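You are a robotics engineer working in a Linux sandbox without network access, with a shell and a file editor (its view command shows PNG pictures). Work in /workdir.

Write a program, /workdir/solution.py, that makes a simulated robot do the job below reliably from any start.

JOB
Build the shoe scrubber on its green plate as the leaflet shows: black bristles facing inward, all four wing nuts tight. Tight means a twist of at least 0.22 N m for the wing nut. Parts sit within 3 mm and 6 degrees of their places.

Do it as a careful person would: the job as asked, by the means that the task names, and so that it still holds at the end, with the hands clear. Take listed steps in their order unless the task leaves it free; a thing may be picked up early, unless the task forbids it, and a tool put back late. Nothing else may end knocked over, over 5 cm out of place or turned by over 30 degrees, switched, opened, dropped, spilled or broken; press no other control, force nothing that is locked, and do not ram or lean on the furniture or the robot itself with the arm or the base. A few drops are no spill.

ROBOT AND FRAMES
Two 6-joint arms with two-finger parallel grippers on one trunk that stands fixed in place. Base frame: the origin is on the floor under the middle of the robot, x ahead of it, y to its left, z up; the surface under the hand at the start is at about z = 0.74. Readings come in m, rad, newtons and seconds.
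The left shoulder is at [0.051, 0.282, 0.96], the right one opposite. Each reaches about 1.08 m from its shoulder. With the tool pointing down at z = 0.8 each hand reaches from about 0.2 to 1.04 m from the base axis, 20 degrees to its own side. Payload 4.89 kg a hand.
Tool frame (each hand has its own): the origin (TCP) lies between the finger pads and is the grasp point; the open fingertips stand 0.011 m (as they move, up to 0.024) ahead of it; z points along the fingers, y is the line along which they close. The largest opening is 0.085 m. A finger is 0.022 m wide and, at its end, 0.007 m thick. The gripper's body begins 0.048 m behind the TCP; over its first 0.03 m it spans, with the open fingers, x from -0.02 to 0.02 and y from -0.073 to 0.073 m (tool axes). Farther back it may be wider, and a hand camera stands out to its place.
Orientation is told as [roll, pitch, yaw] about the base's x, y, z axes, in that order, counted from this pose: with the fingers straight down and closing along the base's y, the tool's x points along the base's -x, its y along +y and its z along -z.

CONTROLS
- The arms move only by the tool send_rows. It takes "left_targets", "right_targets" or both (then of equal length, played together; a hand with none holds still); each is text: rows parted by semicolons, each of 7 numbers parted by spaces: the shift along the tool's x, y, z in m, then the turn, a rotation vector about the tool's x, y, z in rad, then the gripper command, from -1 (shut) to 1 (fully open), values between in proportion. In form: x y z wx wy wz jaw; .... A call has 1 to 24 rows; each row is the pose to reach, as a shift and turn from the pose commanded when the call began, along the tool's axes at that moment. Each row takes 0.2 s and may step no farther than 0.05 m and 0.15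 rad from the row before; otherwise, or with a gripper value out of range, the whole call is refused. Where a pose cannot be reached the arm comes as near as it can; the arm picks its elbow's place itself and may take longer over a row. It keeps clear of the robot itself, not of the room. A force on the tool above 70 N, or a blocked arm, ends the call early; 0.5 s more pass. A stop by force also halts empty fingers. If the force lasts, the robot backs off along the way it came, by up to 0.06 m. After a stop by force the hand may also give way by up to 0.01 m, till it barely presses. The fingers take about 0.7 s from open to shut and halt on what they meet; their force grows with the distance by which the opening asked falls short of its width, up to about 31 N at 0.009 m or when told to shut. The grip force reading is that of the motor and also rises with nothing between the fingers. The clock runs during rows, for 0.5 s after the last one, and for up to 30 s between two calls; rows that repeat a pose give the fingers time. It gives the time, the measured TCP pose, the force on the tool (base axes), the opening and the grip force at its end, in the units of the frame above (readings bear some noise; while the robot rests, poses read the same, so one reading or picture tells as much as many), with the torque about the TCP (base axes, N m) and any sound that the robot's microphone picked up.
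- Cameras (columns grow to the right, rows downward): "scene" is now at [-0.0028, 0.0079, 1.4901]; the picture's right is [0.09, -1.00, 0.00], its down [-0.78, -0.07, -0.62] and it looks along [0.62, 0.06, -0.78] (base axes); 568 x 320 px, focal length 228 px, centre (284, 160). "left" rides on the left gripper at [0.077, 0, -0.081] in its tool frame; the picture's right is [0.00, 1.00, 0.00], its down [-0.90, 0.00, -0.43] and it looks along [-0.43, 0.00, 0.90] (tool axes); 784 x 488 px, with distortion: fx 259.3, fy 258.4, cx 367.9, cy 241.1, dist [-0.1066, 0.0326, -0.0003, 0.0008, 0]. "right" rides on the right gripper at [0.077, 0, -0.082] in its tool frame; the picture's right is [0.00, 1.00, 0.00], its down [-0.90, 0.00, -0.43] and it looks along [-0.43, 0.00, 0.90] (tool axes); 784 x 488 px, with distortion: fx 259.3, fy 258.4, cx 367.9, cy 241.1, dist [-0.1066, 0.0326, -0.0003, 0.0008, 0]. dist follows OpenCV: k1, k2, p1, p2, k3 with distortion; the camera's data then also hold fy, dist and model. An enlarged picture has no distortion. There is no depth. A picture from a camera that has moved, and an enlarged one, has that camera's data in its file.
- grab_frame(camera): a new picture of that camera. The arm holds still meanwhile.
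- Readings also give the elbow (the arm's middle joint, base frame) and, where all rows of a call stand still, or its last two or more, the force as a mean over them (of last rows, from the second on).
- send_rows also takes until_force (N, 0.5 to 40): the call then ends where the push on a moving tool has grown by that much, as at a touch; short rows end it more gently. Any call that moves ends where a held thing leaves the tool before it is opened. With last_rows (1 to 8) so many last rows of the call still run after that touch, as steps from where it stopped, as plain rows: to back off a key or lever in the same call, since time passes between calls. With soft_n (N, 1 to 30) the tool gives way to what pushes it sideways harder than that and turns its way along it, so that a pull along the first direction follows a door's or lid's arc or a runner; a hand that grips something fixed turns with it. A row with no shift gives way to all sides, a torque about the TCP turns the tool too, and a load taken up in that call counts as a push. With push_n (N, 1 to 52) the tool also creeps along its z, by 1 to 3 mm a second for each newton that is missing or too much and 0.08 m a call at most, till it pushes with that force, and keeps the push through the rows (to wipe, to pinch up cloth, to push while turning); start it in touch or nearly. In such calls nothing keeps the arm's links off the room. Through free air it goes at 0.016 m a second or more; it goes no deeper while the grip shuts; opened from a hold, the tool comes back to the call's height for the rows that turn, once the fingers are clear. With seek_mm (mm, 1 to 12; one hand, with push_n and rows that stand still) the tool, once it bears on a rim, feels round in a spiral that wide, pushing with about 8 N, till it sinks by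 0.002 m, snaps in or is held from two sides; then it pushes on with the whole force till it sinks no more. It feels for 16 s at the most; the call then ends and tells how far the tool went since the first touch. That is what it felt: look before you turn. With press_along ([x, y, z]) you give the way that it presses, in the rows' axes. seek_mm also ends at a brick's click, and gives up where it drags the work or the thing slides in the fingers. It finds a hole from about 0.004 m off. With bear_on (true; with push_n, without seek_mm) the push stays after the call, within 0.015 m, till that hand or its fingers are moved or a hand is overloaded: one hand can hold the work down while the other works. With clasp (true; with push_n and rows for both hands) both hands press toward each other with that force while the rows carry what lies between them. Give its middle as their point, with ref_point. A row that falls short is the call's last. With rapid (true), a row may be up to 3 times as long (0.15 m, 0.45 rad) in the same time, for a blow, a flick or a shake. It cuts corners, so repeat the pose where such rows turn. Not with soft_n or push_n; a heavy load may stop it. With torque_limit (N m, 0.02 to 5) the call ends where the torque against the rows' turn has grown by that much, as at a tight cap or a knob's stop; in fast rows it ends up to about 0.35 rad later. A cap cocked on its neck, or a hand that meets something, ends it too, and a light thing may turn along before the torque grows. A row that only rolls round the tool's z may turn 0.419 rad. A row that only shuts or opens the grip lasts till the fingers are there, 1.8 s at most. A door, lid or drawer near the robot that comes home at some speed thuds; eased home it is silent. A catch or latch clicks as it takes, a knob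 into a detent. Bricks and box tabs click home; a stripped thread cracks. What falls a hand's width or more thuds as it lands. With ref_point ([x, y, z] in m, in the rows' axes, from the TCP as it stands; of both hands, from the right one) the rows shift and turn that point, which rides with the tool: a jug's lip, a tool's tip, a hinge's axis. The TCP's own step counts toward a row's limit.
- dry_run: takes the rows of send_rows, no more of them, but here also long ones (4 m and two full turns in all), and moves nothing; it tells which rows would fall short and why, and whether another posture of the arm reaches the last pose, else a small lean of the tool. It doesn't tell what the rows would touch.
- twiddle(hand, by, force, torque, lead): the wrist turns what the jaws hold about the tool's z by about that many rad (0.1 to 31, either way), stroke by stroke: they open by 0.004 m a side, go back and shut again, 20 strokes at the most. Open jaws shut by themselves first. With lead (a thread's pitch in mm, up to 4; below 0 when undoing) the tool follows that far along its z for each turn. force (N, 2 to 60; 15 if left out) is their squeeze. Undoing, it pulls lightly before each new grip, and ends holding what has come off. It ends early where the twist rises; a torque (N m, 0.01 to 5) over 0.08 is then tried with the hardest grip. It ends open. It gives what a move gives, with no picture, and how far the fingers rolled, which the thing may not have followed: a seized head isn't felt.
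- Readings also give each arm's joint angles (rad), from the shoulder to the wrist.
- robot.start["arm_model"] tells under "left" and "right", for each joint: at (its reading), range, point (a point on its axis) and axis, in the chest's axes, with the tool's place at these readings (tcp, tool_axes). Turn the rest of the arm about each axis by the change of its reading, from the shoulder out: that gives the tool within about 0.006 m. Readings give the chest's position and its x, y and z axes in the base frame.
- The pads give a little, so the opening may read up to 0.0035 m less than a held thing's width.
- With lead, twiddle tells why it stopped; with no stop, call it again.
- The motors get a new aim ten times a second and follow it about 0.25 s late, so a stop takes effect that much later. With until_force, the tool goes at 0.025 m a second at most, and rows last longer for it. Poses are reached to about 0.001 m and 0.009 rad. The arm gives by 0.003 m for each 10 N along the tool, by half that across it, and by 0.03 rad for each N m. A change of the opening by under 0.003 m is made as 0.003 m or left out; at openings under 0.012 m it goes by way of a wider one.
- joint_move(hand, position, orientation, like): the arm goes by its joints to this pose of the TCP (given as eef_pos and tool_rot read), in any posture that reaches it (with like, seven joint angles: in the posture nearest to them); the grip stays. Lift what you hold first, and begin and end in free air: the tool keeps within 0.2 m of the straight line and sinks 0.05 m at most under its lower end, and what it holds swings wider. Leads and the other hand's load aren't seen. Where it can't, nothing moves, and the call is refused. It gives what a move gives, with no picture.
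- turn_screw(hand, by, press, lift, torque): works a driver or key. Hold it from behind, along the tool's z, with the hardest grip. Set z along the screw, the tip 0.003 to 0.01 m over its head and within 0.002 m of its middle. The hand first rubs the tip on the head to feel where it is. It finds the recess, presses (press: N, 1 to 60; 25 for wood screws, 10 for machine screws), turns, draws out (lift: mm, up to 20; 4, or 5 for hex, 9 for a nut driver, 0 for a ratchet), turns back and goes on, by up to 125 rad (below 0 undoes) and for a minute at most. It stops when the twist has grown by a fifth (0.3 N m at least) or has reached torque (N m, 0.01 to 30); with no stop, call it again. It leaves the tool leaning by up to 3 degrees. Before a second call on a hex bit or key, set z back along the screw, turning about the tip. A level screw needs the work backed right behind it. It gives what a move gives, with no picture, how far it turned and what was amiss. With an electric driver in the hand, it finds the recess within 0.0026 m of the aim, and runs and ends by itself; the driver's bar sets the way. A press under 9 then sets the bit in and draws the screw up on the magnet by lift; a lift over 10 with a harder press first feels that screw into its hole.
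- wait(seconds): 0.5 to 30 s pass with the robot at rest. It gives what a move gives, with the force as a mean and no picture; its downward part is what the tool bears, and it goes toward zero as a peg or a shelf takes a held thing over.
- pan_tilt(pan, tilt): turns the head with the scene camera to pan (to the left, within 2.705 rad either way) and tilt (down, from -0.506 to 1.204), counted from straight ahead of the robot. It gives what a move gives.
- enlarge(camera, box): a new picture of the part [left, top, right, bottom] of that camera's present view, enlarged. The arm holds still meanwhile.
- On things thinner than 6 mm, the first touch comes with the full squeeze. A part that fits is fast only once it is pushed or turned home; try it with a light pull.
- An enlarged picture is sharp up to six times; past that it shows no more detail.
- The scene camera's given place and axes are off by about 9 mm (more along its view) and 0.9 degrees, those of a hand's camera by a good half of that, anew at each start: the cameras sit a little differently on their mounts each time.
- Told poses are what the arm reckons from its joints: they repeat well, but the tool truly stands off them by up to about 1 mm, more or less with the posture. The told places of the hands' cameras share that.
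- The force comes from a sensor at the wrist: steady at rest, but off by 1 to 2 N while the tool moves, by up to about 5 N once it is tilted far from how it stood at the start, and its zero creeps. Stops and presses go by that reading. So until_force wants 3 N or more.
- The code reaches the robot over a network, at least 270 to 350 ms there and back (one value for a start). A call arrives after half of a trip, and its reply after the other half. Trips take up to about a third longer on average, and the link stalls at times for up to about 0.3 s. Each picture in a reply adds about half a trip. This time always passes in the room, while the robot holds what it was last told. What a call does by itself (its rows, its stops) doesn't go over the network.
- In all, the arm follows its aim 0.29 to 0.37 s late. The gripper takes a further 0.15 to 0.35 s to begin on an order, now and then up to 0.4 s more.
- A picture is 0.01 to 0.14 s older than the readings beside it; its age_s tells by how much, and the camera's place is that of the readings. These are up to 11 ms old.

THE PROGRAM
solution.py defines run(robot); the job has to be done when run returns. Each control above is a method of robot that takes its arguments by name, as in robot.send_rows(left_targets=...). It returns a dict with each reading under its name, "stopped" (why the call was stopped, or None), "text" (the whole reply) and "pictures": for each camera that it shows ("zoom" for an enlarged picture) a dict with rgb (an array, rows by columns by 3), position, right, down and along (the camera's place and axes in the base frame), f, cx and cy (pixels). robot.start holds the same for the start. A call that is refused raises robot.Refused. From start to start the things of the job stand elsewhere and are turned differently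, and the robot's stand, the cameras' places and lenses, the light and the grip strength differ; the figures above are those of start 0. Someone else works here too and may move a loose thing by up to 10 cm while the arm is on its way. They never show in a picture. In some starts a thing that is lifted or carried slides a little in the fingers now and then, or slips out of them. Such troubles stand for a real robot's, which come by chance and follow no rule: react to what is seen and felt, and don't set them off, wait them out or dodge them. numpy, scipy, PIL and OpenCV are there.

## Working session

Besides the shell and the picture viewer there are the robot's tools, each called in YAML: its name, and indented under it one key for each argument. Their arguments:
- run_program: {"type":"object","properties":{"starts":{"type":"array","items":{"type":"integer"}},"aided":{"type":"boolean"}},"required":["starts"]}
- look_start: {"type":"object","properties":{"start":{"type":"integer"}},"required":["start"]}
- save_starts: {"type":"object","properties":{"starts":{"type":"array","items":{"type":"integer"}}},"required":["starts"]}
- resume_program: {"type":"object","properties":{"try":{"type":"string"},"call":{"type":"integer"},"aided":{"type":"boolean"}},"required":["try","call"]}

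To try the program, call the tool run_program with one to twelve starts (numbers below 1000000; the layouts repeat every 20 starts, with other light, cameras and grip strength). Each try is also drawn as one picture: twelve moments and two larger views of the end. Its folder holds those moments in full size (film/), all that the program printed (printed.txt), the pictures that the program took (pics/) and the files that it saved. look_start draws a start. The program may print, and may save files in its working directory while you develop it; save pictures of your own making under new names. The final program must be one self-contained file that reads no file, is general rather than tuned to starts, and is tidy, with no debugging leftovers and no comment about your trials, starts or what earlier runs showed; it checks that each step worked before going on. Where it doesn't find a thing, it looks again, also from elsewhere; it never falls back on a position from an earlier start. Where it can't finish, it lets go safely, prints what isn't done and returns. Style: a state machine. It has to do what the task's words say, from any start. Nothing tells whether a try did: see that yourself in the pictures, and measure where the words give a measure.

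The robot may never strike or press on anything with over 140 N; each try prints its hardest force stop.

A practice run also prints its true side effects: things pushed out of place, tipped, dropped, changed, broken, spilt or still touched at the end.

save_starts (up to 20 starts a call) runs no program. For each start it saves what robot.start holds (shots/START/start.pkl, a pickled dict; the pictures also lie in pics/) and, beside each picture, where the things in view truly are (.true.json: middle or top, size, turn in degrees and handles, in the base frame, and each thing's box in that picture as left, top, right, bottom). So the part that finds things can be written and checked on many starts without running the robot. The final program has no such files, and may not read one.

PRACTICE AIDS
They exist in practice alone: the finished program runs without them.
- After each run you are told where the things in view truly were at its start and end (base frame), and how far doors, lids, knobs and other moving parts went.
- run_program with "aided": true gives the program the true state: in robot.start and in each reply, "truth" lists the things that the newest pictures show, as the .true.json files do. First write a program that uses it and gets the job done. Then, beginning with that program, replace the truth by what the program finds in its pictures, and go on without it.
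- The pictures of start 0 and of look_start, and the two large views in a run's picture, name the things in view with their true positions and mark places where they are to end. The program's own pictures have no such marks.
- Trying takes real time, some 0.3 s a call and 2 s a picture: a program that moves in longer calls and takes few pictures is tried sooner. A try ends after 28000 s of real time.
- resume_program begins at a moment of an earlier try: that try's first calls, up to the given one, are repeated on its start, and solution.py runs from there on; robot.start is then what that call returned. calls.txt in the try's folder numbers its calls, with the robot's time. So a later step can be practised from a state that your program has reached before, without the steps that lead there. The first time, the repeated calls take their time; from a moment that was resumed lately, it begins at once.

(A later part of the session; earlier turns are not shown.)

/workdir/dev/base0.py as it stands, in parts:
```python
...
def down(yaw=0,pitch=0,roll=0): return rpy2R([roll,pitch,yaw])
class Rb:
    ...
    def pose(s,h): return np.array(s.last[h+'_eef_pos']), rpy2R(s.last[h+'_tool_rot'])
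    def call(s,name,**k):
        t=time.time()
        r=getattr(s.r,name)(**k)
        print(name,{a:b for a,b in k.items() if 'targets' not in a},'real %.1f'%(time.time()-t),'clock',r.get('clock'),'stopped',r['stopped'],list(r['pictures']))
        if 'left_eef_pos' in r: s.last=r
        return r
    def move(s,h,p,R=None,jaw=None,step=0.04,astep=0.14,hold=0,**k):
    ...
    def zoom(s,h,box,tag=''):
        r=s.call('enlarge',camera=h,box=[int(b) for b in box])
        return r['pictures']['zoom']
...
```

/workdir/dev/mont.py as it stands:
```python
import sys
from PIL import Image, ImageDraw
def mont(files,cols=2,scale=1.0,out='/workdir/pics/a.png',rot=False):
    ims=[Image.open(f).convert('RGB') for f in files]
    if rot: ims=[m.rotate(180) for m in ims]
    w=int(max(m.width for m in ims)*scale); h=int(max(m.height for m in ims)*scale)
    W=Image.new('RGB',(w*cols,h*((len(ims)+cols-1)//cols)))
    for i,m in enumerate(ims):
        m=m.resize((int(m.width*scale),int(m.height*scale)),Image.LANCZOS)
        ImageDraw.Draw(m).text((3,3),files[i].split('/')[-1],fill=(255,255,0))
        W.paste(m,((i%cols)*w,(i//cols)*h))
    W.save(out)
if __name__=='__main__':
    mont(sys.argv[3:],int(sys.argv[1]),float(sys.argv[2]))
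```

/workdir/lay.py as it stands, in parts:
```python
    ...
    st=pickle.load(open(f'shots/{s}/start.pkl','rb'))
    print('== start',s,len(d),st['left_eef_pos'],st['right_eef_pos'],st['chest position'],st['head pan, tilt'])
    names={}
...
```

View /workdir/pics/a.png

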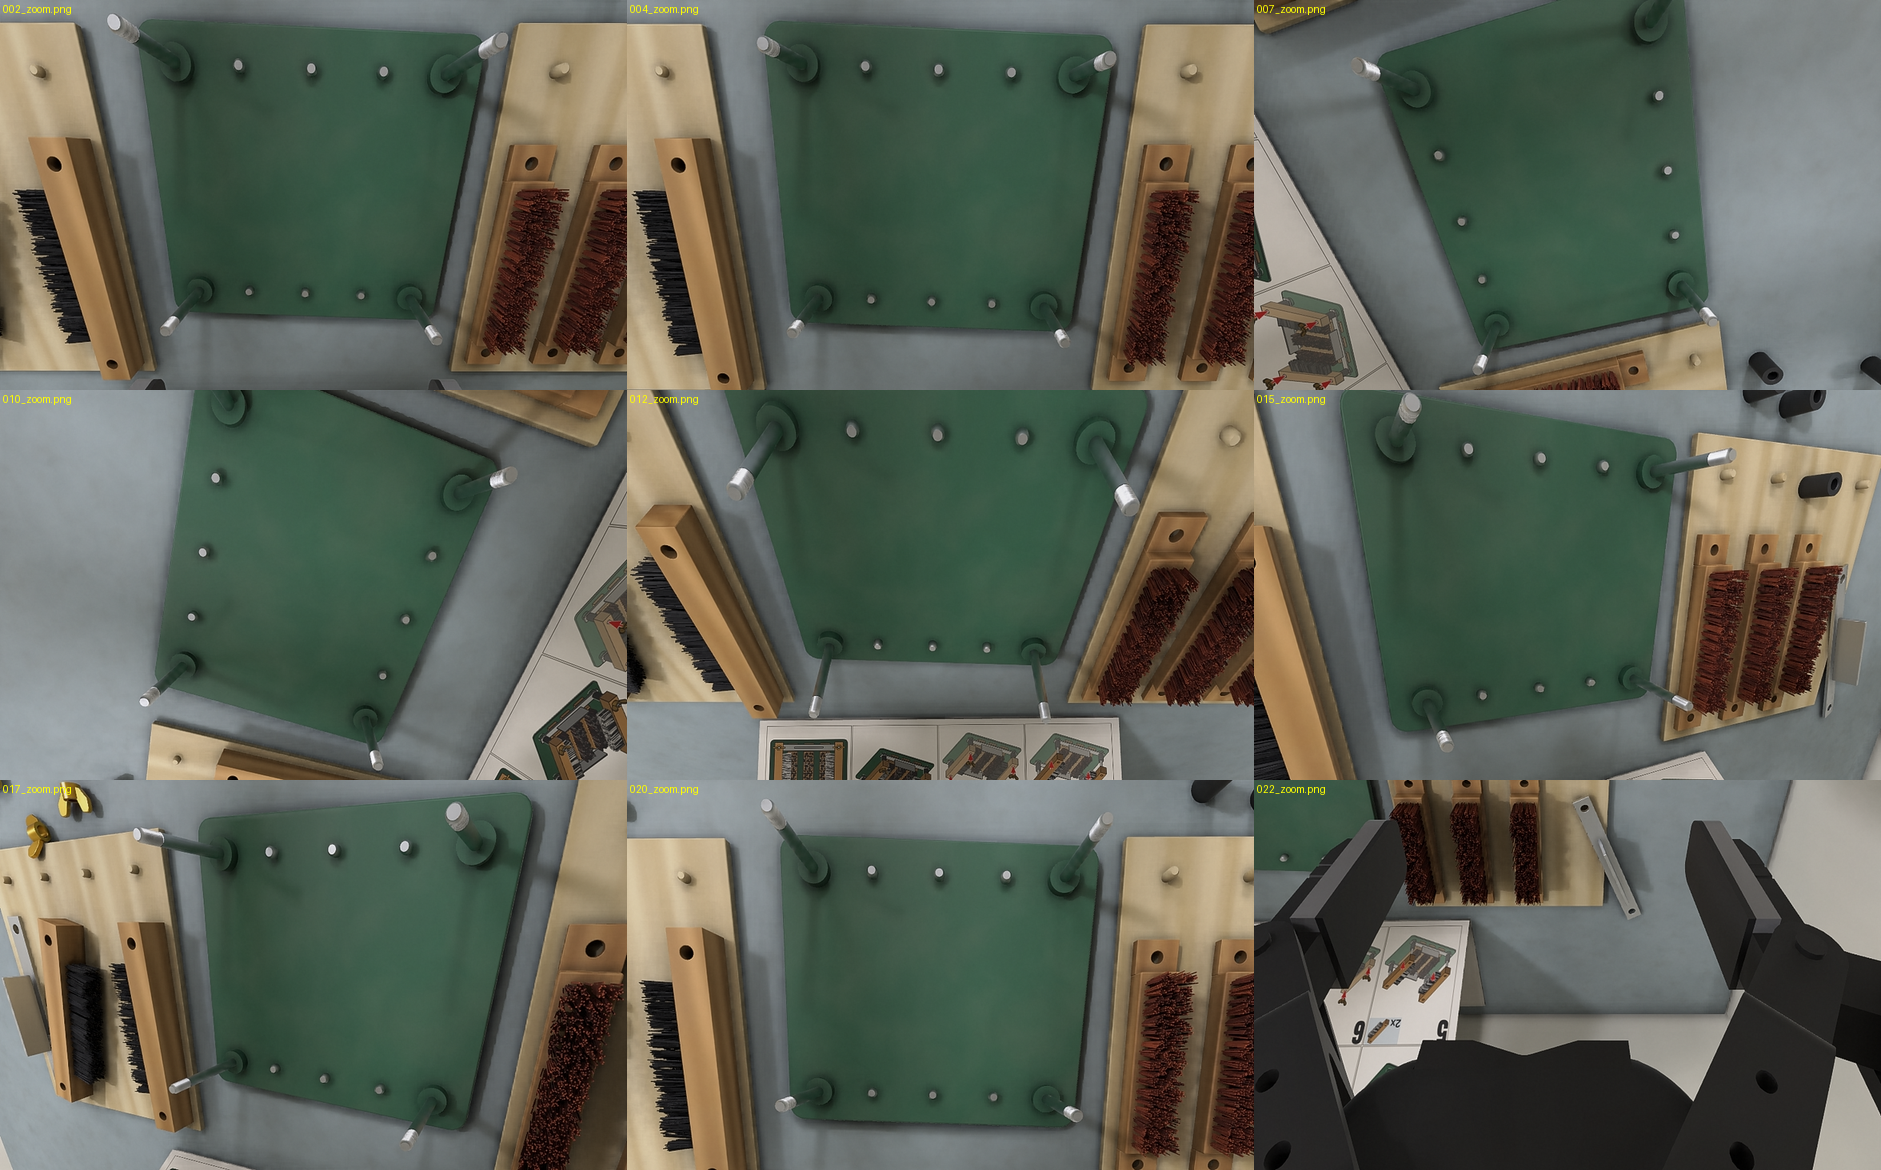

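```bash
cd /workdir; cat > dev/off.py <<'EOF'
import numpy as np, cv2, json, glob
from scipy.spatial.transform import Rotation as Rot
from scipy.optimize import least_squares
class Shot:
    def __init__(s,fn):
        d=json.load(open(fn.replace('.png','.json'))); s.fn=fn
        s.rgb=cv2.imread(fn)[...,::-1].astype(np.float32)
        s.c0=np.array(d['position']); A=np.array([d['right'],d['down'],d['along']]).T
        u,_,v=np.linalg.svd(A); s.A0=u@v
        s.f,s.cx,s.cy=d['f'],d['cx'],d['cy']; s.set(np.zeros(6))
    def set(s,x):
        s.c=s.c0+s.A0@x[:3]; s.A=s.A0@Rot.from_rotvec(x[3:]).as_matrix()
    def proj(s,X):
        v=(np.asarray(X)-s.c)@s.A
        return np.stack([s.f*v[...,0]/v[...,2]+s.cx-0.5,s.f*v[...,1]/v[...,2]+s.cy-0.5],-1)
    def ray(s,uv):
        d=s.A@np.array([(uv[0]+.5-s.cx)/s.f,(uv[1]+.5-s.cy)/s.f,1]); return d/np.linalg.norm(d)
    def onz(s,uv,z):
        d=s.ray(uv); return s.c+d*(z-s.c[2])/d[2]
    def patch(s,X,ex,ey,half,res):
        n=int(half/res); g=np.arange(-n,n+1)*res
        P=np.asarray(X)+g[None,:,None]*np.array(ex)+g[:,None,None]*np.array(ey)
        uv=s.proj(P).astype(np.float32)
        return cv2.remap(s.rgb,uv[...,0],uv[...,1],cv2.INTER_CUBIC,borderValue=0),n
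def disc(s,X,r,search,res=0.0001):
    p,n=s.patch(X,[1,0,0],[0,1,0],search+2*r,res)
    g=p[...,0]
    m=int(1.6*r/res); yy,xx=np.mgrid[-m:m+1,-m:m+1]*res; rr=np.hypot(xx,yy)
    k=np.exp(-((rr-r)/0.0005)**2)*(r-rr); k-=k.mean()*0; pos=k>0; k[pos]/=k[pos].sum(); k[~pos]/=-k[~pos].sum()
    sc=cv2.filter2D(g,-1,k.astype(np.float32)); q=int(search/res)
    sub=sc[n-q:n+q+1,n-q:n+q+1]; i,j=np.unravel_index(sub.argmax(),sub.shape)
    Y=np.array(X)+np.array([j-q,i-q,0])*res
    return s.proj(Y),sub.max()
EOF
cat > dev/cal1.py <<'EOF'
from off import *
fs=sorted(glob.glob('/workdir/runs/005_start0/pics/*zoom.png'))
S={'left':[Shot(f) for f in fs[:8]],'right':[Shot(f) for f in fs[9:17]]}
def pins(g):
    x,y,z,yaw,a,b=g; R=Rot.from_euler('z',yaw).as_matrix()
    return np.array([[i*a,j*b,0] for i in(-1,0,1) for j in(-1,1)])@R.T+[x,y,z]
for h,ss in S.items():
    g=np.array([0.612,0.112,0.754,np.radians(-92),0.048,0.08]); x=np.zeros(6)
    for it,se in enumerate((0.012,0.004,0.0015)):
        obs=[]
        for s in ss:
            s.set(x)
            for k,X in enumerate(pins(g)):
                uv,q=disc(s,X,0.0025,se,0.0002 if it==0 else 0.0001); obs.append((s,k,uv,q))
        def res(v):
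            P=pins(v[6:]); 
            for s in ss: s.set(v[:6])
            return np.concatenate([(s.proj(P[k])-uv)*np.linalg.norm(P[k]-s.c)/s.f*1000 for s,k,uv,q in obs])
        r=least_squares(res,np.r_[x,g],loss='soft_l1',f_scale=0.3,x_scale=0.001); x,g=r.x[:6],r.x[6:]
        print(h,np.round(x*1000,2),np.round(g,5),np.degrees(g[3]),'rms',np.sqrt(np.mean(r.fun**2)),np.median(abs(r.fun)))
    print(np.round(r.fun.reshape(8,6,2).mean(1),2).T); print(np.round(r.fun.reshape(8,6,2).std(1),2).T)
    np.save(f'/workdir/dev/cal_{h}.npy',x)
    # stud tips
    R=Rot.from_euler('z',g[3]).as_matrix()
    for i in(-1,1):
      for j in (-1,1):
        X=R@np.array([i*.092,j*.08,0])+[g[0],g[1],0.838]
        for se in (0.004,0.001):
            ob=[(s,disc(s,X,0.003,se)[0]) for s in ss if 5<s.proj(X)[1]<480]
            r=least_squares(lambda v:np.concatenate([(s.proj(v)-uv) for s,uv in ob]),X,loss='soft_l1',f_scale=0.5,x_scale=0.001); X=r.x
        print(np.round(R.T@(X-[g[0],g[1],0]),4),np.round(np.abs(r.fun).max(),1))
EOF
cd dev; python3 cal1.py
```

```text
left [ 5.68  3.51 -1.71  0.23  1.75 -6.17] [ 0.61228  0.11065  0.75782 -1.60056  0.05028  0.08331] -91.70535483929714 rms 0.162650568281587 0.12185423338482572
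left [ 5.69  3.75 -2.03  0.53  1.71 -5.88] [ 0.61227  0.11066  0.75782 -1.60088  0.05034  0.0834 ] -91.72377418329017 rms 0.15770980233346285 0.10409256552216066
left [ 5.81  3.64 -1.62  0.64  1.08 -5.33] [ 0.61226  0.11066  0.75792 -1.60162  0.05025  0.08327] -91.76627786056036 rms 0.15941908825333667 0.10221104913821918
[[ 0.   -0.    0.1   0.17 -0.03  0.02 -0.15 -0.1 ]
 [ 0.02 -0.04  0.14 -0.06 -0.2   0.23  0.08 -0.13]]
[[0.09 0.1  0.08 0.15 0.07 0.1  0.17 0.06]
 [0.12 0.06 0.13 0.09 0.16 0.1  0.1  0.11]]
[-0.0936 -0.0835  0.8387] 0.6
[-0.0896  0.0789  0.8354] 2.5
[ 0.0933 -0.0834  0.8392] 2.1
[0.0893 0.0782 0.8364] 2.5
right [-5.23 -2.28 -6.61 -3.54  0.28 -2.52] [ 0.61185  0.11321  0.75719 -1.605    0.05004  0.08295] -91.95994484996373 rms 0.13227459313748183 0.09068340371971367
right [-5.27 -2.35 -6.63 -3.74  0.67 -3.07] [ 0.61186  0.11324  0.75723 -1.60427  0.05006  0.08296] -91.91774431191845 rms 0.12991012372159577 0.09311685812049976
right [-5.31 -2.37 -6.42 -3.61  0.69 -2.82] [ 0.61184  0.11324  0.75724 -1.60449  0.05003  0.0829 ] -91.93058157524479 rms 0.13808074208543944 0.10417087273410251
[[-0.14  0.05 -0.1   0.04  0.    0.06  0.    0.06]
 [-0.01  0.06  0.07  0.11 -0.12 -0.02  0.02 -0.09]]
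[[0.07 0.08 0.13 0.16 0.13 0.11 0.1  0.11]
 [0.12 0.14 0.09 0.14 0.11 0.1  0.16 0.11]]
[-0.0903 -0.0809  0.8428] 5.3
[-0.0887  0.0772  0.8374] 2.6
[ 0.0931 -0.0831  0.8379] 0.8
[0.0903 0.0779 0.8415] 2.3
```

```bash
cd /workdir/dev; sed -i 's/i\*.092,j\*.08,0/i*.093,j*.083,0/; s/0.754,np.radians(-92),0.048,0.08/0.757,np.radians(-92),0.05,0.083/; s/for se in (0.004,0.001)/for se in (0.0015,0.0007)/' cal1.py; python3 cal1.py | grep -v '^ \?\[\[\?[ -]*0\.[0-9]\{0,2\} ' 
cat > rect.py <<'EOF'
from off import *
from PIL import Image,ImageDraw
def grid(s,X,ex,ey,half,res,step=0.005):
    p,n=s.patch(X,ex,ey,half,res); im=Image.fromarray(np.clip(p,0,255).astype(np.uint8)); d=ImageDraw.Draw(im,'RGBA')
    k=int(half/step)
    for i in range(-k,k+1):
        c=n+i*step/res; d.line([(c,0),(c,2*n)],fill=(0,255,255,110 if i else 220)); d.line([(0,c),(2*n,c)],fill=(0,255,255,110 if i else 220))
        d.text((c+1,1),'%g'%round(i*step*1000,1),fill=(255,0,0)); d.text((1,c+1),'%g'%round(i*step*1000,1),fill=(255,0,0))
    return im
def load(run,n,h):
    s=Shot(f'/workdir/runs/{run}/pics/{n:03d}_zoom.png'); s.set(np.load(f'/workdir/dev/cal_{h}.npy')); return s
def show(ims,cols):
    w=max(m.width for m in ims);h=max(m.height for m in ims)
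    W=Image.new('RGB',(w*cols,h*((len(ims)+cols-1)//cols)))
    for i,m in enumerate(ims): W.paste(m,((i%cols)*w,(i//cols)*h))
    W.save('/workdir/pics/a.png')
if __name__=='__main__':
    R=Rot.from_euler('z',-1.6016).as_matrix(); O=np.array([0.61226,0.11066,0.74])
    r='004_start0'; ims=[]
    st=O+R@[-.093,-.083,0]
    Y=[0,1,0];Z=[0,0,-1];X=[1,0,0]
    ims.append(grid(load(r,4,'left'),st+[0,0,.088],Y,Z,0.015,0.00005,0.002))
    ims.append(grid(load(r,5,'left'),st+[0,0,.015],Y,Z,0.015,0.00005,0.002))
    ims.append(grid(load(r,5,'left'),O+R@[-.05,-.083,.015],Y,Z,0.015,0.00005,0.002))
    ims.append(grid(load(r,8,'left'),[0.576,0.2807,0.749+.02],Y,Z,0.03,0.0001))
    ims.append(grid(load(r,12,'left'),[0.589,0.2807,0.759],Y,X,0.024,0.00008,0.002))
    ims.append(grid(load(r,14,'left'),[0.466,0.312,0.77],Y,X,0.015,0.00005,0.002))
    ims.append(grid(load(r,19,'right'),[0.474,-0.139,0.748],Y,X,0.024,0.00008,0.002))
    ims.append(grid(load(r,33,'right'),[0.577,-0.269,0.753],Y,X,0.015,0.00005,0.002))
    ims.append(grid(load(r,35,'right'),[0.589,-0.066,0.779],Y,X,0.024,0.00008,0.002))
    show(ims,3)
EOF
python3 rect.py
```

```text
left [ 5.67  3.79 -1.84  0.78  1.89 -6.16] [ 0.61228  0.11065  0.75782 -1.60045  0.05031  0.08335] -91.69884067421665 rms 0.16506314678737005 0.10736181860385588
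left [ 5.72  3.65 -1.7   0.58  1.45 -5.57] [ 0.61227  0.11065  0.75787 -1.60128  0.05028  0.0833 ] -91.74644615850464 rms 0.15428794346205044 0.09843027461942389
left [ 5.69  3.67 -1.76  0.57  1.46 -5.26] [ 0.61227  0.11064  0.7579  -1.60147  0.05027  0.08331] -91.757208650018 rms 0.16431143481842364 0.11019834334633018
[-0.0936 -0.0835  0.8387] 0.8
[-0.0937  0.0837  0.8383] 1.5
[ 0.0934 -0.0835  0.8392] 2.1
[0.0936 0.0834 0.839 ] 0.8
right [-5.21 -2.38 -6.55 -3.73 -0.08 -1.47] [ 0.61183  0.11323  0.75716 -1.60606  0.05003  0.08296] -92.0203176696831 rms 0.1307046050610368 0.08789106837954647
right [-5.3  -2.25 -6.6  -3.41  0.69 -2.99] [ 0.61184  0.11323  0.75719 -1.60443  0.05006  0.08296] -91.9272032661502 rms 0.12702943078227127 0.0969354179328028
right [-5.32 -2.35 -6.5  -3.6   0.8  -3.1 ] [ 0.61184  0.11324  0.75721 -1.60419  0.05005  0.08292] -91.91337329166912 rms 0.13591770739441988 0.10861917575231295
[-0.0934 -0.0831  0.8376] 1.2
[-0.0927  0.0831  0.8382] 1.3
[ 0.0932 -0.0831  0.8379] 0.8
[0.0932 0.083  0.8379] 0.6
```

View /workdir/pics/a.png

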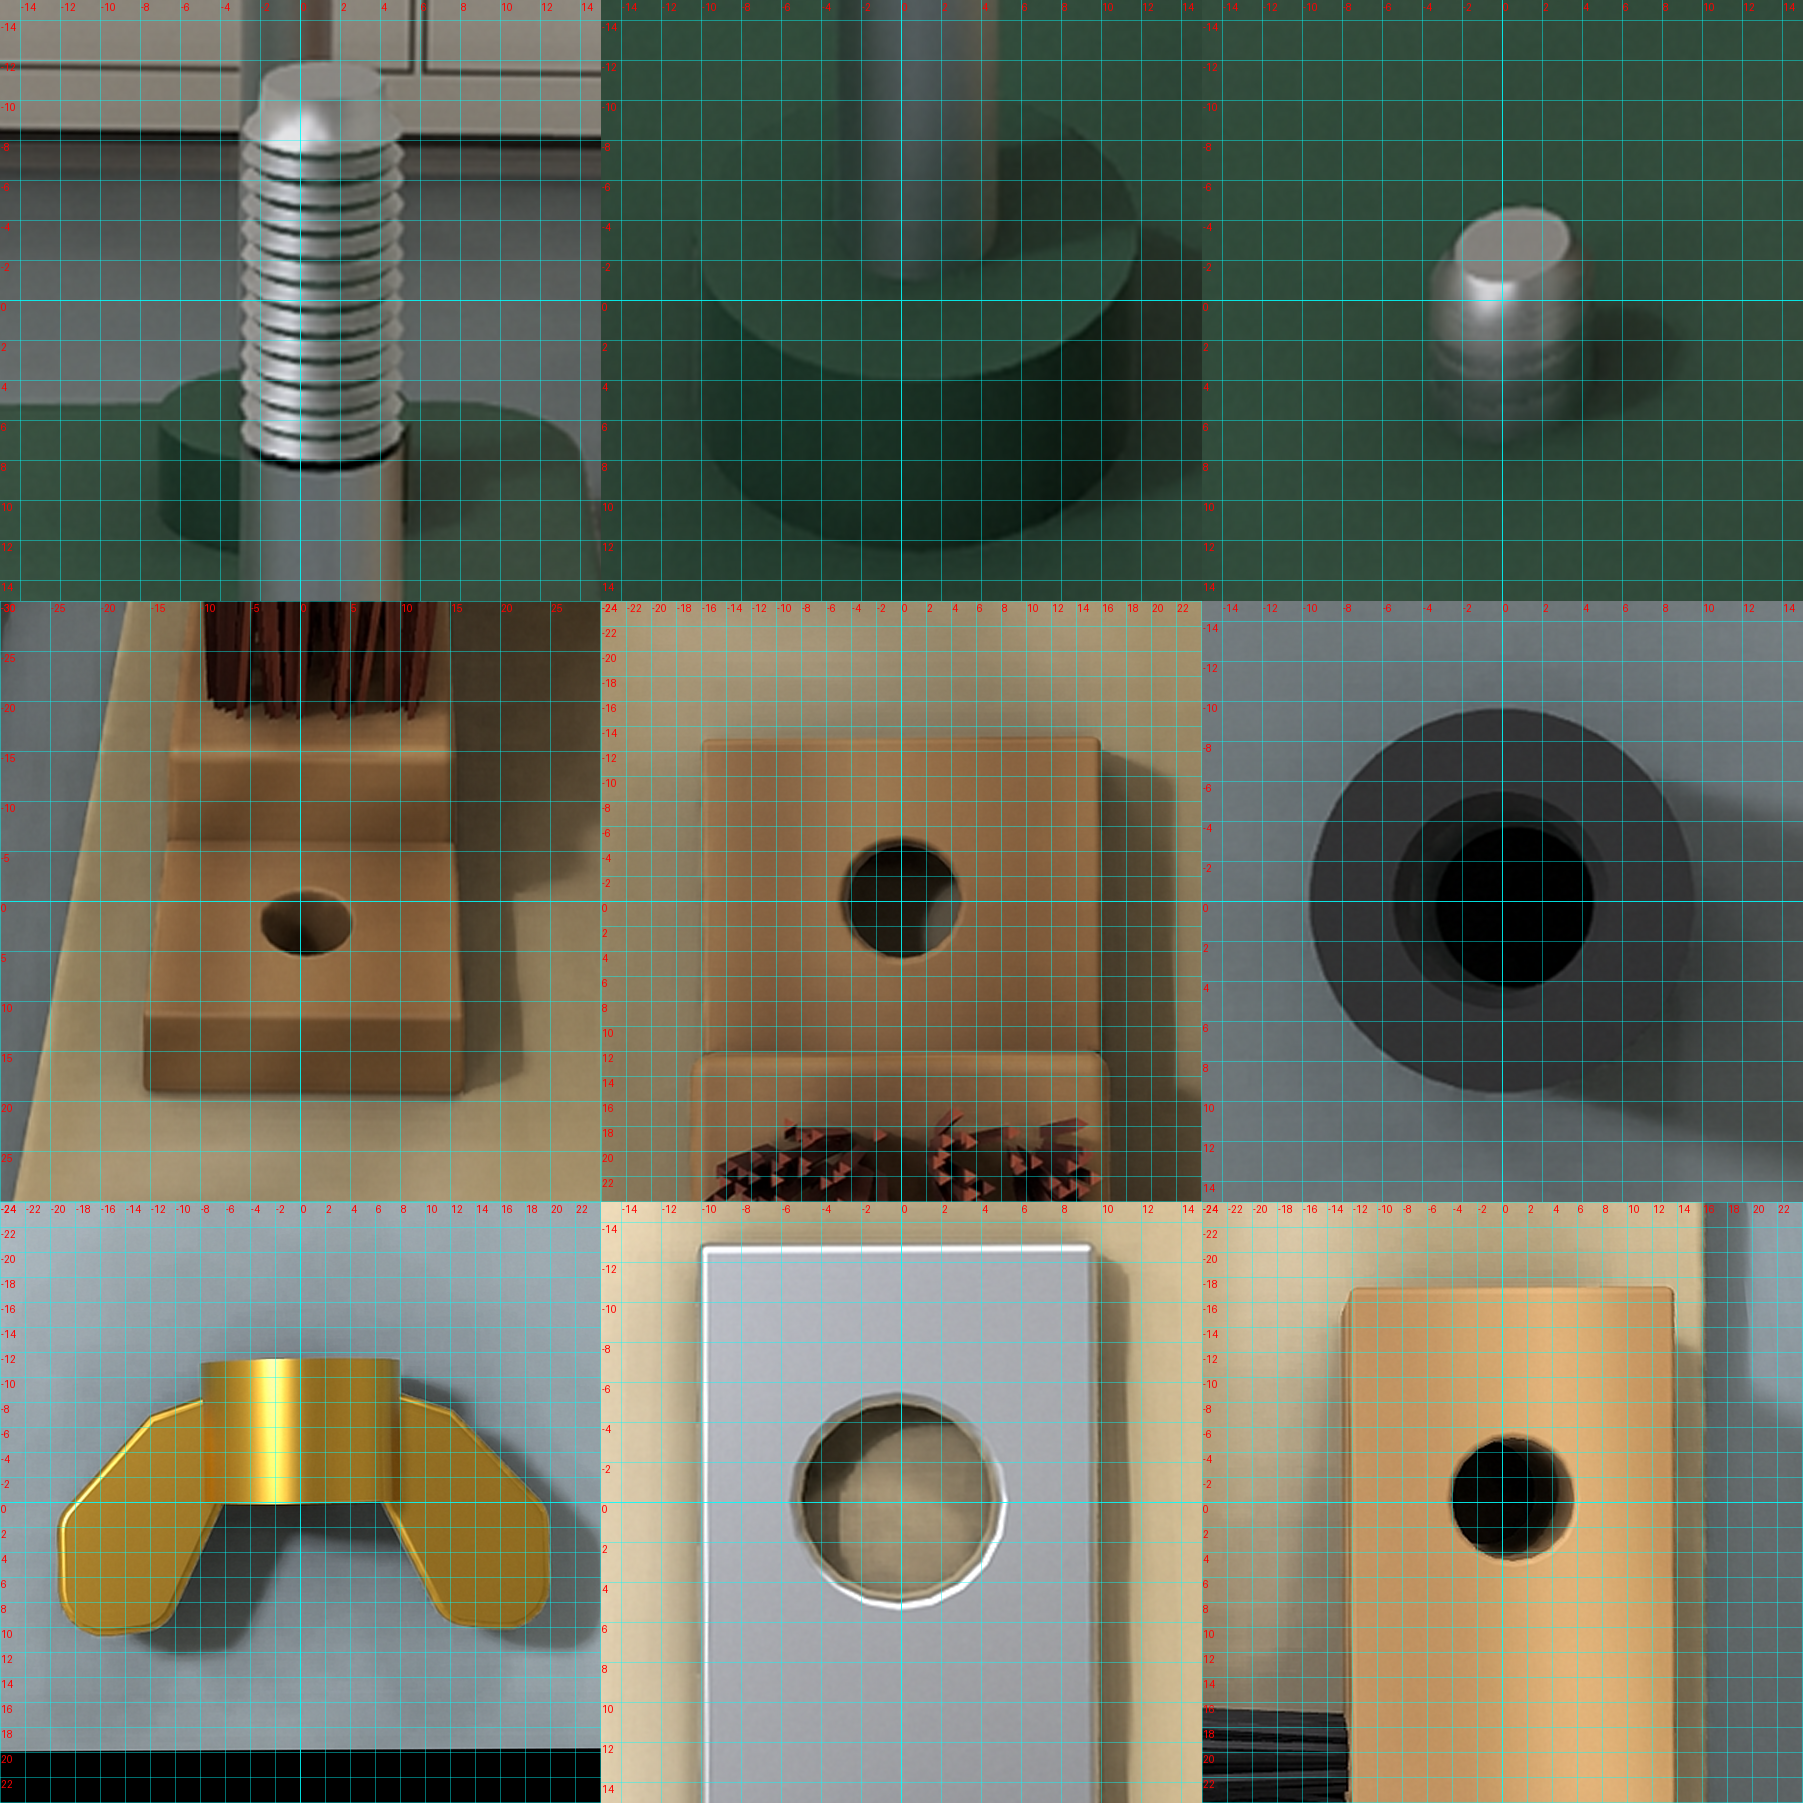

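```bash
cd /workdir; cat >> dev/base0.py <<'EOF'
    def truth(s,h,name,near):
        r=s.call('grab_frame',camera='scene')
        ts=[t for t in r['truth'] if name in t['name']]
        t=min(ts,key=lambda t:np.linalg.norm(np.array(t['centre'][:2])-near[:2])); print('   truth',t)
        return np.array(t['centre'])+OFF[h],np.radians(t['yaw'])
    def grip(s,h,w):
        return s.move(h,s.cmd[h][0],jaw=jw(w))
OFF={'left':np.array([0.0002,-0.0013,0.0005]),'right':np.array([-0.0002,0.0012,0.0])}
def jw(w): return max(-1,min(1,2*w/0.0852-1))
def tip(w): return 0.011-0.044+np.sqrt(0.0575**2-(w/2-0.0055)**2)
def V(*a): return np.array(a,float)
EOF
cat dev/base0.py > solution.py; cat >> solution.py <<'EOF'
def run(robot):
    b=Rb(robot)
    Z=V(0,0,1)
    h='right'
    c,yaw=b.truth(h,'black',V(0.672,-0.08))
    b.move(h,V(c[0],c[1],0.88),down(0),jaw=1)
    c,yaw=b.truth(h,'black',c)
    b.move(h,V(c[0],c[1],0.755+tip(0.05)),down(0),jaw=jw(0.07))
    b.grip(h,0)
    b.zoom(h,[168,50,568,400])
    b.move(h,V(c[0],c[1],0.85))
    b.zoom(h,[168,50,568,400])
    b.call('wait',seconds=1)
    print(b.last['text'])
    r=b.move(h,V(c[0],c[1],0.79))
    r=b.move(h,V(c[0],c[1],0.76),until_force=4); print(r['text'])
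    r=b.call('send_rows',right_targets='0 0 0 0 0 0 -1'); print(r['text'])
    r=b.call('send_rows',right_targets='0 0 -0.01 0 0 0 -1'); print(r['right_eef_pos'],r['right_ft_force'])
    b.cmd[h]=b.pose(h)
    r=b.move(h,V(c[0],c[1],0.76),until_force=4)
    b.grip(h,0.07)
    b.move(h,V(c[0],c[1],0.9))
    b.move(h,V(0.5,-0.3,0.95))
    h='left'
    c,yaw=b.truth(h,'red',V(0.672,0.282))
    b.move(h,V(c[0],c[1],0.88),down(0),jaw=jw(0.048))
    c,yaw=b.truth(h,'red',c)
    b.move(h,V(c[0],c[1],0.749+0.028+tip(0.032)))
    b.grip(h,0)
    b.zoom(h,[168,50,568,400])
    b.grip(h,0.048)
    b.move(h,V(c[0],c[1],0.749+0.010+tip(0.032)))
    b.grip(h,0)
    b.zoom(h,[168,50,568,400])
    b.move(h,V(c[0],c[1],0.89))
    b.call('wait',seconds=1)
    print(b.last['text'])
    P=V(0.61226,0.11066,0.74)
    b.move(h,V(P[0],P[1],0.89),down(-1.6016+np.pi/2))
    z=0.748+0.010+tip(0.032)
    b.move(h,V(P[0],P[1],z+0.014))
    b.zoom(h,[168,0,568,250])
    b.zoom(h,[300,60,436,145])
    r=b.move(h,V(P[0],P[1],z-0.004),until_force=5); print(r['text'])
    b.zoom(h,[300,60,436,145])
    b.grip(h,0.040)
    b.move(h,V(P[0],P[1],0.89))
    b.zoom(h,[168,50,568,400])
    b.truth(h,'red',P)
EOF
```

```text
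(no output)
```

run_program:
  starts: [0]
  aided: true

```text
start 0: the program ran to its end; ended at 53 s after 39 calls; force stops 0; side effects: none; picture: runs/006_start0/film.png
truly, at the start (base frame, m): green scrubber plate middle [0.612, 0.112, 0.789], turned -92.0 degrees; red bottom brush middle [0.672, 0.282, 0.769], turned -90.0 degrees; red bottom brush middle [0.672, 0.346, 0.769], turned -90.0 degrees; red bottom brush middle [0.672, 0.41, 0.769], turned -90.0 degrees; scraper bar middle [0.708, 0.513, 0.765], turned 21.0 degrees; black side brush middle [0.672, -0.08, 0.764], turned -90.0 degrees; scraper bar middle [0.67, -0.27, 0.766], turned 0.0 degrees; black side brush middle [0.671, -0.188, 0.764], turned 75.0 degrees; spacer sleeve middle [0.359, 0.348, 0.755], turned -157.0 degrees; spacer sleeve middle [0.473, 0.358, 0.755], turned 9.0 degrees; spacer sleeve middle [0.466, 0.313, 0.755], turned -103.0 degrees; spacer sleeve middle [0.535, 0.394, 0.764], turned -105.0 degrees; wing nut middle [0.495, -0.203, 0.748], turned 13.0 degrees; wing nut middle [0.474, -0.14, 0.748], turned 91.0 degrees; wing nut middle [0.527, -0.327, 0.748], turned 149.0 degrees; wing nut middle [0.449, -0.258, 0.748], turned 109.0 degrees
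truly, at the end (base frame, m): green scrubber plate middle [0.612, 0.112, 0.789], turned -92.0 degrees; red bottom brush middle [0.612, 0.111, 0.77], turned -92.0 degrees; red bottom brush middle [0.672, 0.346, 0.769], turned -90.0 degrees; red bottom brush middle [0.672, 0.41, 0.769], turned -90.0 degrees; scraper bar middle [0.708, 0.513, 0.765], turned 21.0 degrees; black side brush middle [0.672, -0.079, 0.764], turned -90.0 degrees; scraper bar middle [0.67, -0.27, 0.766], turned 0.0 degrees; black side brush middle [0.671, -0.188, 0.764], turned 75.0 degrees; spacer sleeve middle [0.359, 0.348, 0.755], turned -157.0 degrees; spacer sleeve middle [0.473, 0.358, 0.755], turned 9.0 degrees; spacer sleeve middle [0.466, 0.313, 0.755], turned -103.0 degrees; spacer sleeve middle [0.535, 0.394, 0.764], turned -105.0 degrees; wing nut middle [0.495, -0.203, 0.748], turned 13.0 degrees; wing nut middle [0.474, -0.14, 0.748], turned 91.0 degrees; wing nut middle [0.527, -0.327, 0.748], turned 149.0 degrees; wing nut middle [0.449, -0.258, 0.748], turned 109.0 degrees
 44.6 stopped None []
   err mm [-0.5 -0.6  0. ] rad [-0.0021 -0.0039 -0.0012] F [-0.4, -0.1, -0.3] T [0.03, -0.05, 0.0] w 0.032 30.7
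send_rows {} real 1.7 clock 46.1 stopped None []
   err mm [ 0.5 -0.3 -0.3] rad [-0.0021 -0.0039 -0.0022] F [0.0, -0.3, 0.2] T [0.16, 0.02, -0.02] w 0.0272 31.0
enlarge {'camera': 'left', 'box': [168, 0, 568, 250]} real 0.9 clock None stopped None ['zoom']
enlarge {'camera': 'left', 'box': [300, 60, 436, 145]} real 1.0 clock None stopped None ['zoom']
send_rows {'until_force': 5} real 2.0 clock 48.6 stopped stopped in row 1 (left hand): the force on the tool changed by as much as was asked; the commanded pose now lies on the row's line, as far along as the tool got []
   err mm [ 0.5  0.1 15.2] rad [-0.0003 -0.009  -0.0042] F [-0.4, 0.3, -0.3] T [0.08, -0.12, 0.08] w 0.0268 31.1
clock: 48.6
left_eef_pos: [0.6128, 0.1108, 0.7927]
left_tool_rot: [0.0, -0.009, -0.035]
left_ft_force: [-0.4, 0.3, -0.3]
left_torque: [0.08, -0.12, 0.08]
left_width: 0.0268
left_grasp_force: 31.1
left_joint angles: [0.298, 0.6, 0.0, 1.756, 2.363, 1.573, 0.264]
left_elbow: [0.2869, 0.3432, 1.3109]
right_eef_pos: [0.5005, -0.3, 0.95]
right_tool_rot: [0.0, 0.0, 0.0]
right_ft_force: [0.1, 0.2, -0.1]
right_torque: [-0.01, 0.0, 0.0]
right_width: 0.0704
right_grasp_force: 0.1
right_joint angles: [-0.031, -0.012, 0.0, 2.096, 2.086, 1.571, -0.031]
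right_elbow: [0.0548, -0.413, 1.3853]
left joints allow a turn about the tool's z of: [3.316, -2.793]
chest position: [-0.0001, -0.0, 0.96]
chest axes: [[1.0, 0.0, 0.0], [0.0, 1.0, 0.0], [0.0, 0.0, 1.0]]
head pan, tilt: [0.094, 0.899]
stopped in row 1 (left hand): the force on the tool changed by as much as was asked; the commanded pose now lies on the row's line, as far along as the tool got
enlarge {'camera': 'left', 'box': [300, 60, 436, 145]} real 0.9 clock None stopped None ['zoom']
send_rows {} real 1.5 clock 50.6 stopped None []
   err mm [-0.6 -0.1  0.3] rad [0.0003 0.009  0.    ] F [-0.2, -0.3, 0.6] T [0.04, -0.03, 0.01] w 0.04 0.1
send_rows {} real 0.9 clock 52.2 stopped None []
   err mm [ 0.4 -0.6  0.5] rad [-0.0017  0.0091  0.002 ] F [-0.3, -0.3, 1.0] T [0.05, -0.03, -0.01] w 0.04 0.1
enlarge {'camera': 'left', 'box': [168, 50, 568, 400]} real 0.7 clock None stopped None ['zoom']
grab_frame {'camera': 'scene'} real 0.5 clock None stopped None ['scene']
   truth {'name': 'red bottom brush', 'centre': [0.612, 0.111, 0.77], 'size': [0.032, 0.192, 0.04], 'yaw': -92.0, 'tilt': 0, 'foot_top_z': [0.75, 0.79]}
```

```bash
cd /workdir; grep -v -E '^(left|right)_(joint|elbow|tool|width|grasp)|^chest|^head|^clock|joints allow' runs/006_start0/printed.txt | cut -c1-200 | head -90; python3 dev/mont.py 3 0.75 $(ls runs/006_start0/pics/*zoom.png)
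```

```text
grab_frame {'camera': 'scene'} real 0.4 clock None stopped None ['scene']
   truth {'name': 'black side brush', 'centre': [0.672, -0.08, 0.764], 'size': [0.053, 0.2, 0.03], 'yaw': -90.0, 'tilt': 0, 'foot_top_z': [0.749, 0.779]}
send_rows {} real 1.6 clock 3.0 stopped None []
   err mm [-0.9  0.6  0. ] rad [-0.002  0.002  0.   ] F [-0.3, 0.0, 0.7] T [0.0, -0.06, 0.01] w 0.0852 0.0
grab_frame {'camera': 'scene'} real 0.5 clock None stopped None ['scene']
   truth {'name': 'black side brush', 'centre': [0.672, -0.08, 0.764], 'size': [0.053, 0.2, 0.03], 'yaw': -90.0, 'tilt': 0, 'foot_top_z': [0.749, 0.779]}
send_rows {} real 1.0 clock 5.0 stopped None []
   err mm [-0.3  0.3 -0.2] rad [0.    0.002 0.   ] F [0.0, -0.3, 0.2] T [0.05, 0.0, 0.02] w 0.0704 0.1
send_rows {} real 2.5 clock 7.5 stopped None []
   err mm [-0.4  0.2  0.2] rad [0. 0. 0.] F [-0.2, -0.5, 0.7] T [0.05, -0.15, 0.0] w 0.0528 30.4
enlarge {'camera': 'right', 'box': [168, 50, 568, 400]} real 1.0 clock None stopped None ['zoom']
send_rows {} real 1.9 clock 9.3 stopped None []
   err mm [-0.6  0.4  0.4] rad [0. 0. 0.] F [-0.2, 0.4, -1.4] T [-0.07, -0.03, -0.01] w 0.0528 30.7
enlarge {'camera': 'right', 'box': [168, 50, 568, 400]} real 1.0 clock None stopped None ['zoom']
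wait {'seconds': 1} real 1.8 clock 11.7 stopped None []
left_eef_pos: [0.4987, 0.2559, 1.0941]
left_ft_force: [-0.4, -0.1, -0.1]
left_mean force: [-0.24, -0.18, 0.07]
left_torque: [0.03, -0.06, 0.0]
right_eef_pos: [0.6715, -0.0784, 0.8501]
right_ft_force: [-0.5, 0.4, -1.9]
right_mean force: [-0.3, 0.35, -1.58]
right_torque: [-0.05, -0.08, -0.01]
send_rows {} real 1.5 clock 13.1 stopped None []
   err mm [-0.2  0.3 -0.1] rad [0. 0. 0.] F [-0.5, 0.1, 0.1] T [0.0, -0.08, 0.0] w 0.0528 30.7
send_rows {'until_force': 4} real 2.1 clock 14.9 stopped stopped in row 1 (right hand): the force on the tool changed by as much as was asked; the commanded pose now lies on the row's line, as far alo
   err mm [ 0.1  0.3 16.1] rad [0. 0. 0.] F [-1.1, 0.3, 1.7] T [-0.07, -0.19, -0.02] w 0.0528 30.6
left_eef_pos: [0.4987, 0.2559, 1.0941]
left_ft_force: [-0.3, -0.3, 0.2]
left_torque: [0.04, -0.06, 0.0]
right_eef_pos: [0.6719, -0.0785, 0.7761]
right_ft_force: [-1.1, 0.3, 1.7]
right_torque: [-0.07, -0.19, -0.02]
stopped in row 1 (right hand): the force on the tool changed by as much as was asked; the commanded pose now lies on the row's line, as far along as the tool got
send_rows {} real 1.7 clock 16.1 stopped None []
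left_eef_pos: [0.4987, 0.2559, 1.0942]
left_ft_force: [-0.2, -0.1, 0.1]
left_mean force: [-0.44, -0.19, 0.03]
left_torque: [0.02, -0.03, 0.0]
right_eef_pos: [0.6718, -0.0785, 0.7761]
right_ft_force: [0.1, 0.5, 0.7]
right_mean force: [-0.27, 0.42, 1.4]
right_torque: [-0.08, -0.08, -0.02]
send_rows {} real 1.4 clock 17.2 stopped None []
[0.6714, -0.0788, 0.7862] [-0.6, 0.5, -0.8]
send_rows {'until_force': 4} real 2.0 clock 19.0 stopped stopped in row 1 (right hand): the force on the tool changed by as much as was asked; the commanded pose now lies on the row's line, as far alo
   err mm [-0.2  0.2 16.3] rad [ 0.    -0.002  0.   ] F [-1.0, 0.7, 0.3] T [-0.1, -0.29, 0.01] w 0.0528 30.9
send_rows {} real 2.3 clock 20.9 stopped None []
   err mm [0. 0. 0.] rad [0. 0. 0.] F [-1.0, 0.7, 0.7] T [-0.09, -0.14, 0.01] w 0.0704 0.1
send_rows {} real 1.2 clock 22.7 stopped None []
   err mm [-0.1  0.3 -0.2] rad [0. 0. 0.] F [0.1, 0.4, -0.3] T [-0.06, 0.01, 0.0] w 0.0704 0.0
send_rows {} real 1.7 clock 25.3 stopped None []
   err mm [ 0.1 -0.2  0. ] rad [ 0.004 -0.002  0.   ] F [0.2, 0.2, 0.4] T [-0.02, 0.04, 0.0] w 0.0704 0.1
grab_frame {'camera': 'scene'} real 0.6 clock None stopped None ['scene']
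   truth {'name': 'red bottom brush', 'centre': [0.672, 0.282, 0.769], 'size': [0.032, 0.192, 0.04], 'yaw': -90.0, 'tilt': 0, 'foot_top_z': [0.749, 0.789]}
send_rows {} real 1.6 clock 28.4 stopped None []
   err mm [ 0.2 -0.2 -0.2] rad [0.    0.002 0.   ] F [-0.9, -0.7, 0.0] T [0.11, -0.15, 0.01] w 0.0484 0.0
grab_frame {'camera': 'scene'} real 0.6 clock None stopped None ['scene']
   truth {'name': 'red bottom brush', 'centre': [0.672, 0.282, 0.769], 'size': [0.032, 0.192, 0.04], 'yaw': -90.0, 'tilt': 0, 'foot_top_z': [0.749, 0.789]}
send_rows {} real 0.9 clock 30.3 stopped None []
   err mm [ 0.4 -0.3  0.4] rad [ 0.     0.002 -0.   ] F [-0.6, -0.4, 0.6] T [0.07, -0.08, 0.02] w 0.0484 0.0
send_rows {} real 2.7 clock 32.7 stopped None []
   err mm [ 0.3 -0.3  0.2] rad [0. 0. 0.] F [-1.2, -0.7, 2.3] T [0.11, 0.0, 0.04] w 0.0272 31.0
enlarge {'camera': 'left', 'box': [168, 50, 568, 400]} real 1.1 clock None stopped None ['zoom']
send_rows {} real 1.9 clock 34.9 stopped None []
   err mm [ 0.3 -0.3  0.2] rad [0. 0. 0.] F [-0.9, -0.3, 0.8] T [0.05, -0.13, 0.02] w 0.048 0.0
send_rows {} real 0.8 clock 36.1 stopped None []
   err mm [ 0.7 -0.4  0.4] rad [ 0.    -0.     0.002] F [-0.7, -0.4, 1.2] T [0.06, -0.1, 0.02] w 0.048 0.1
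send_rows {} real 2.3 clock 38.4 stopped None []
   err mm [ 0.5 -0.4  0.5] rad [ 0.    -0.     0.002] F [-1.1, -0.9, 1.2] T [0.14, -0.16, 0.01] w 0.032 30.9
enlarge {'camera': 'left', 'box': [168, 50, 568, 400]} real 1.0 clock None stopped None ['zoom']
send_rows {} real 2.2 clock 40.4 stopped None []
   err mm [ 0.2 -0.4  0. ] rad [-0.     0.002  0.002] F [-1.2, -0.5, -0.9] T [0.07, -0.16, -0.01] w 0.032 31.0
wait {'seconds': 1} real 1.8 clock 42.4 stopped None []
left_eef_pos: [0.6723, 0.2801, 0.8901]
left_ft_force: [-1.0, -0.1, -0.5]
left_mean force: [-0.86, -0.19, -0.82]
left_torque: [0.02, -0.12, -0.02]
right_eef_pos: [0.5005, -0.2999, 0.95]
right_ft_force: [-0.2, 0.3, 0.4]
right_mean force: [0.0, 0.16, 0.36]
right_torque: [-0.03, -0.03, 0.01]
send_rows {} real 2.2 clock 44.6 stopped None []
   err mm [-0.5 -0.6  0. ] rad [-0.0021 -0.0039 -0.0012] F [-0.4, -0.1, -0.3] T [0.03, -0.05, 0.0] w 0.032 30.7
send_rows {} real 1.7 clock 46.1 stopped None []
   err mm [ 0.5 -0.3 -0.3] rad [-0.0021 -0.0039 -0.0022] F [0.0, -0.3, 0.2] T [0.16, 0.02, -0.02] w 0.0272 31.0
enlarge {'camera': 'left', 'box': [168, 0, 568, 250]} real 0.9 clock None stopped None ['zoom']
enlarge {'camera': 'left', 'box': [300, 60, 436, 145]} real 1.0 clock None stopped None ['zoom']
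send_rows {'until_force': 5} real 2.0 clock 48.6 stopped stopped in row 1 (left hand): the force on the tool changed by as much as was asked; the commanded pose now lies on the row's line, as far alon
   err mm [ 0.5  0.1 15.2] rad [-0.0003 -0.009  -0.0042] F [-0.4, 0.3, -0.3] T [0.08, -0.12, 0.08] w 0.0268 31.1
```

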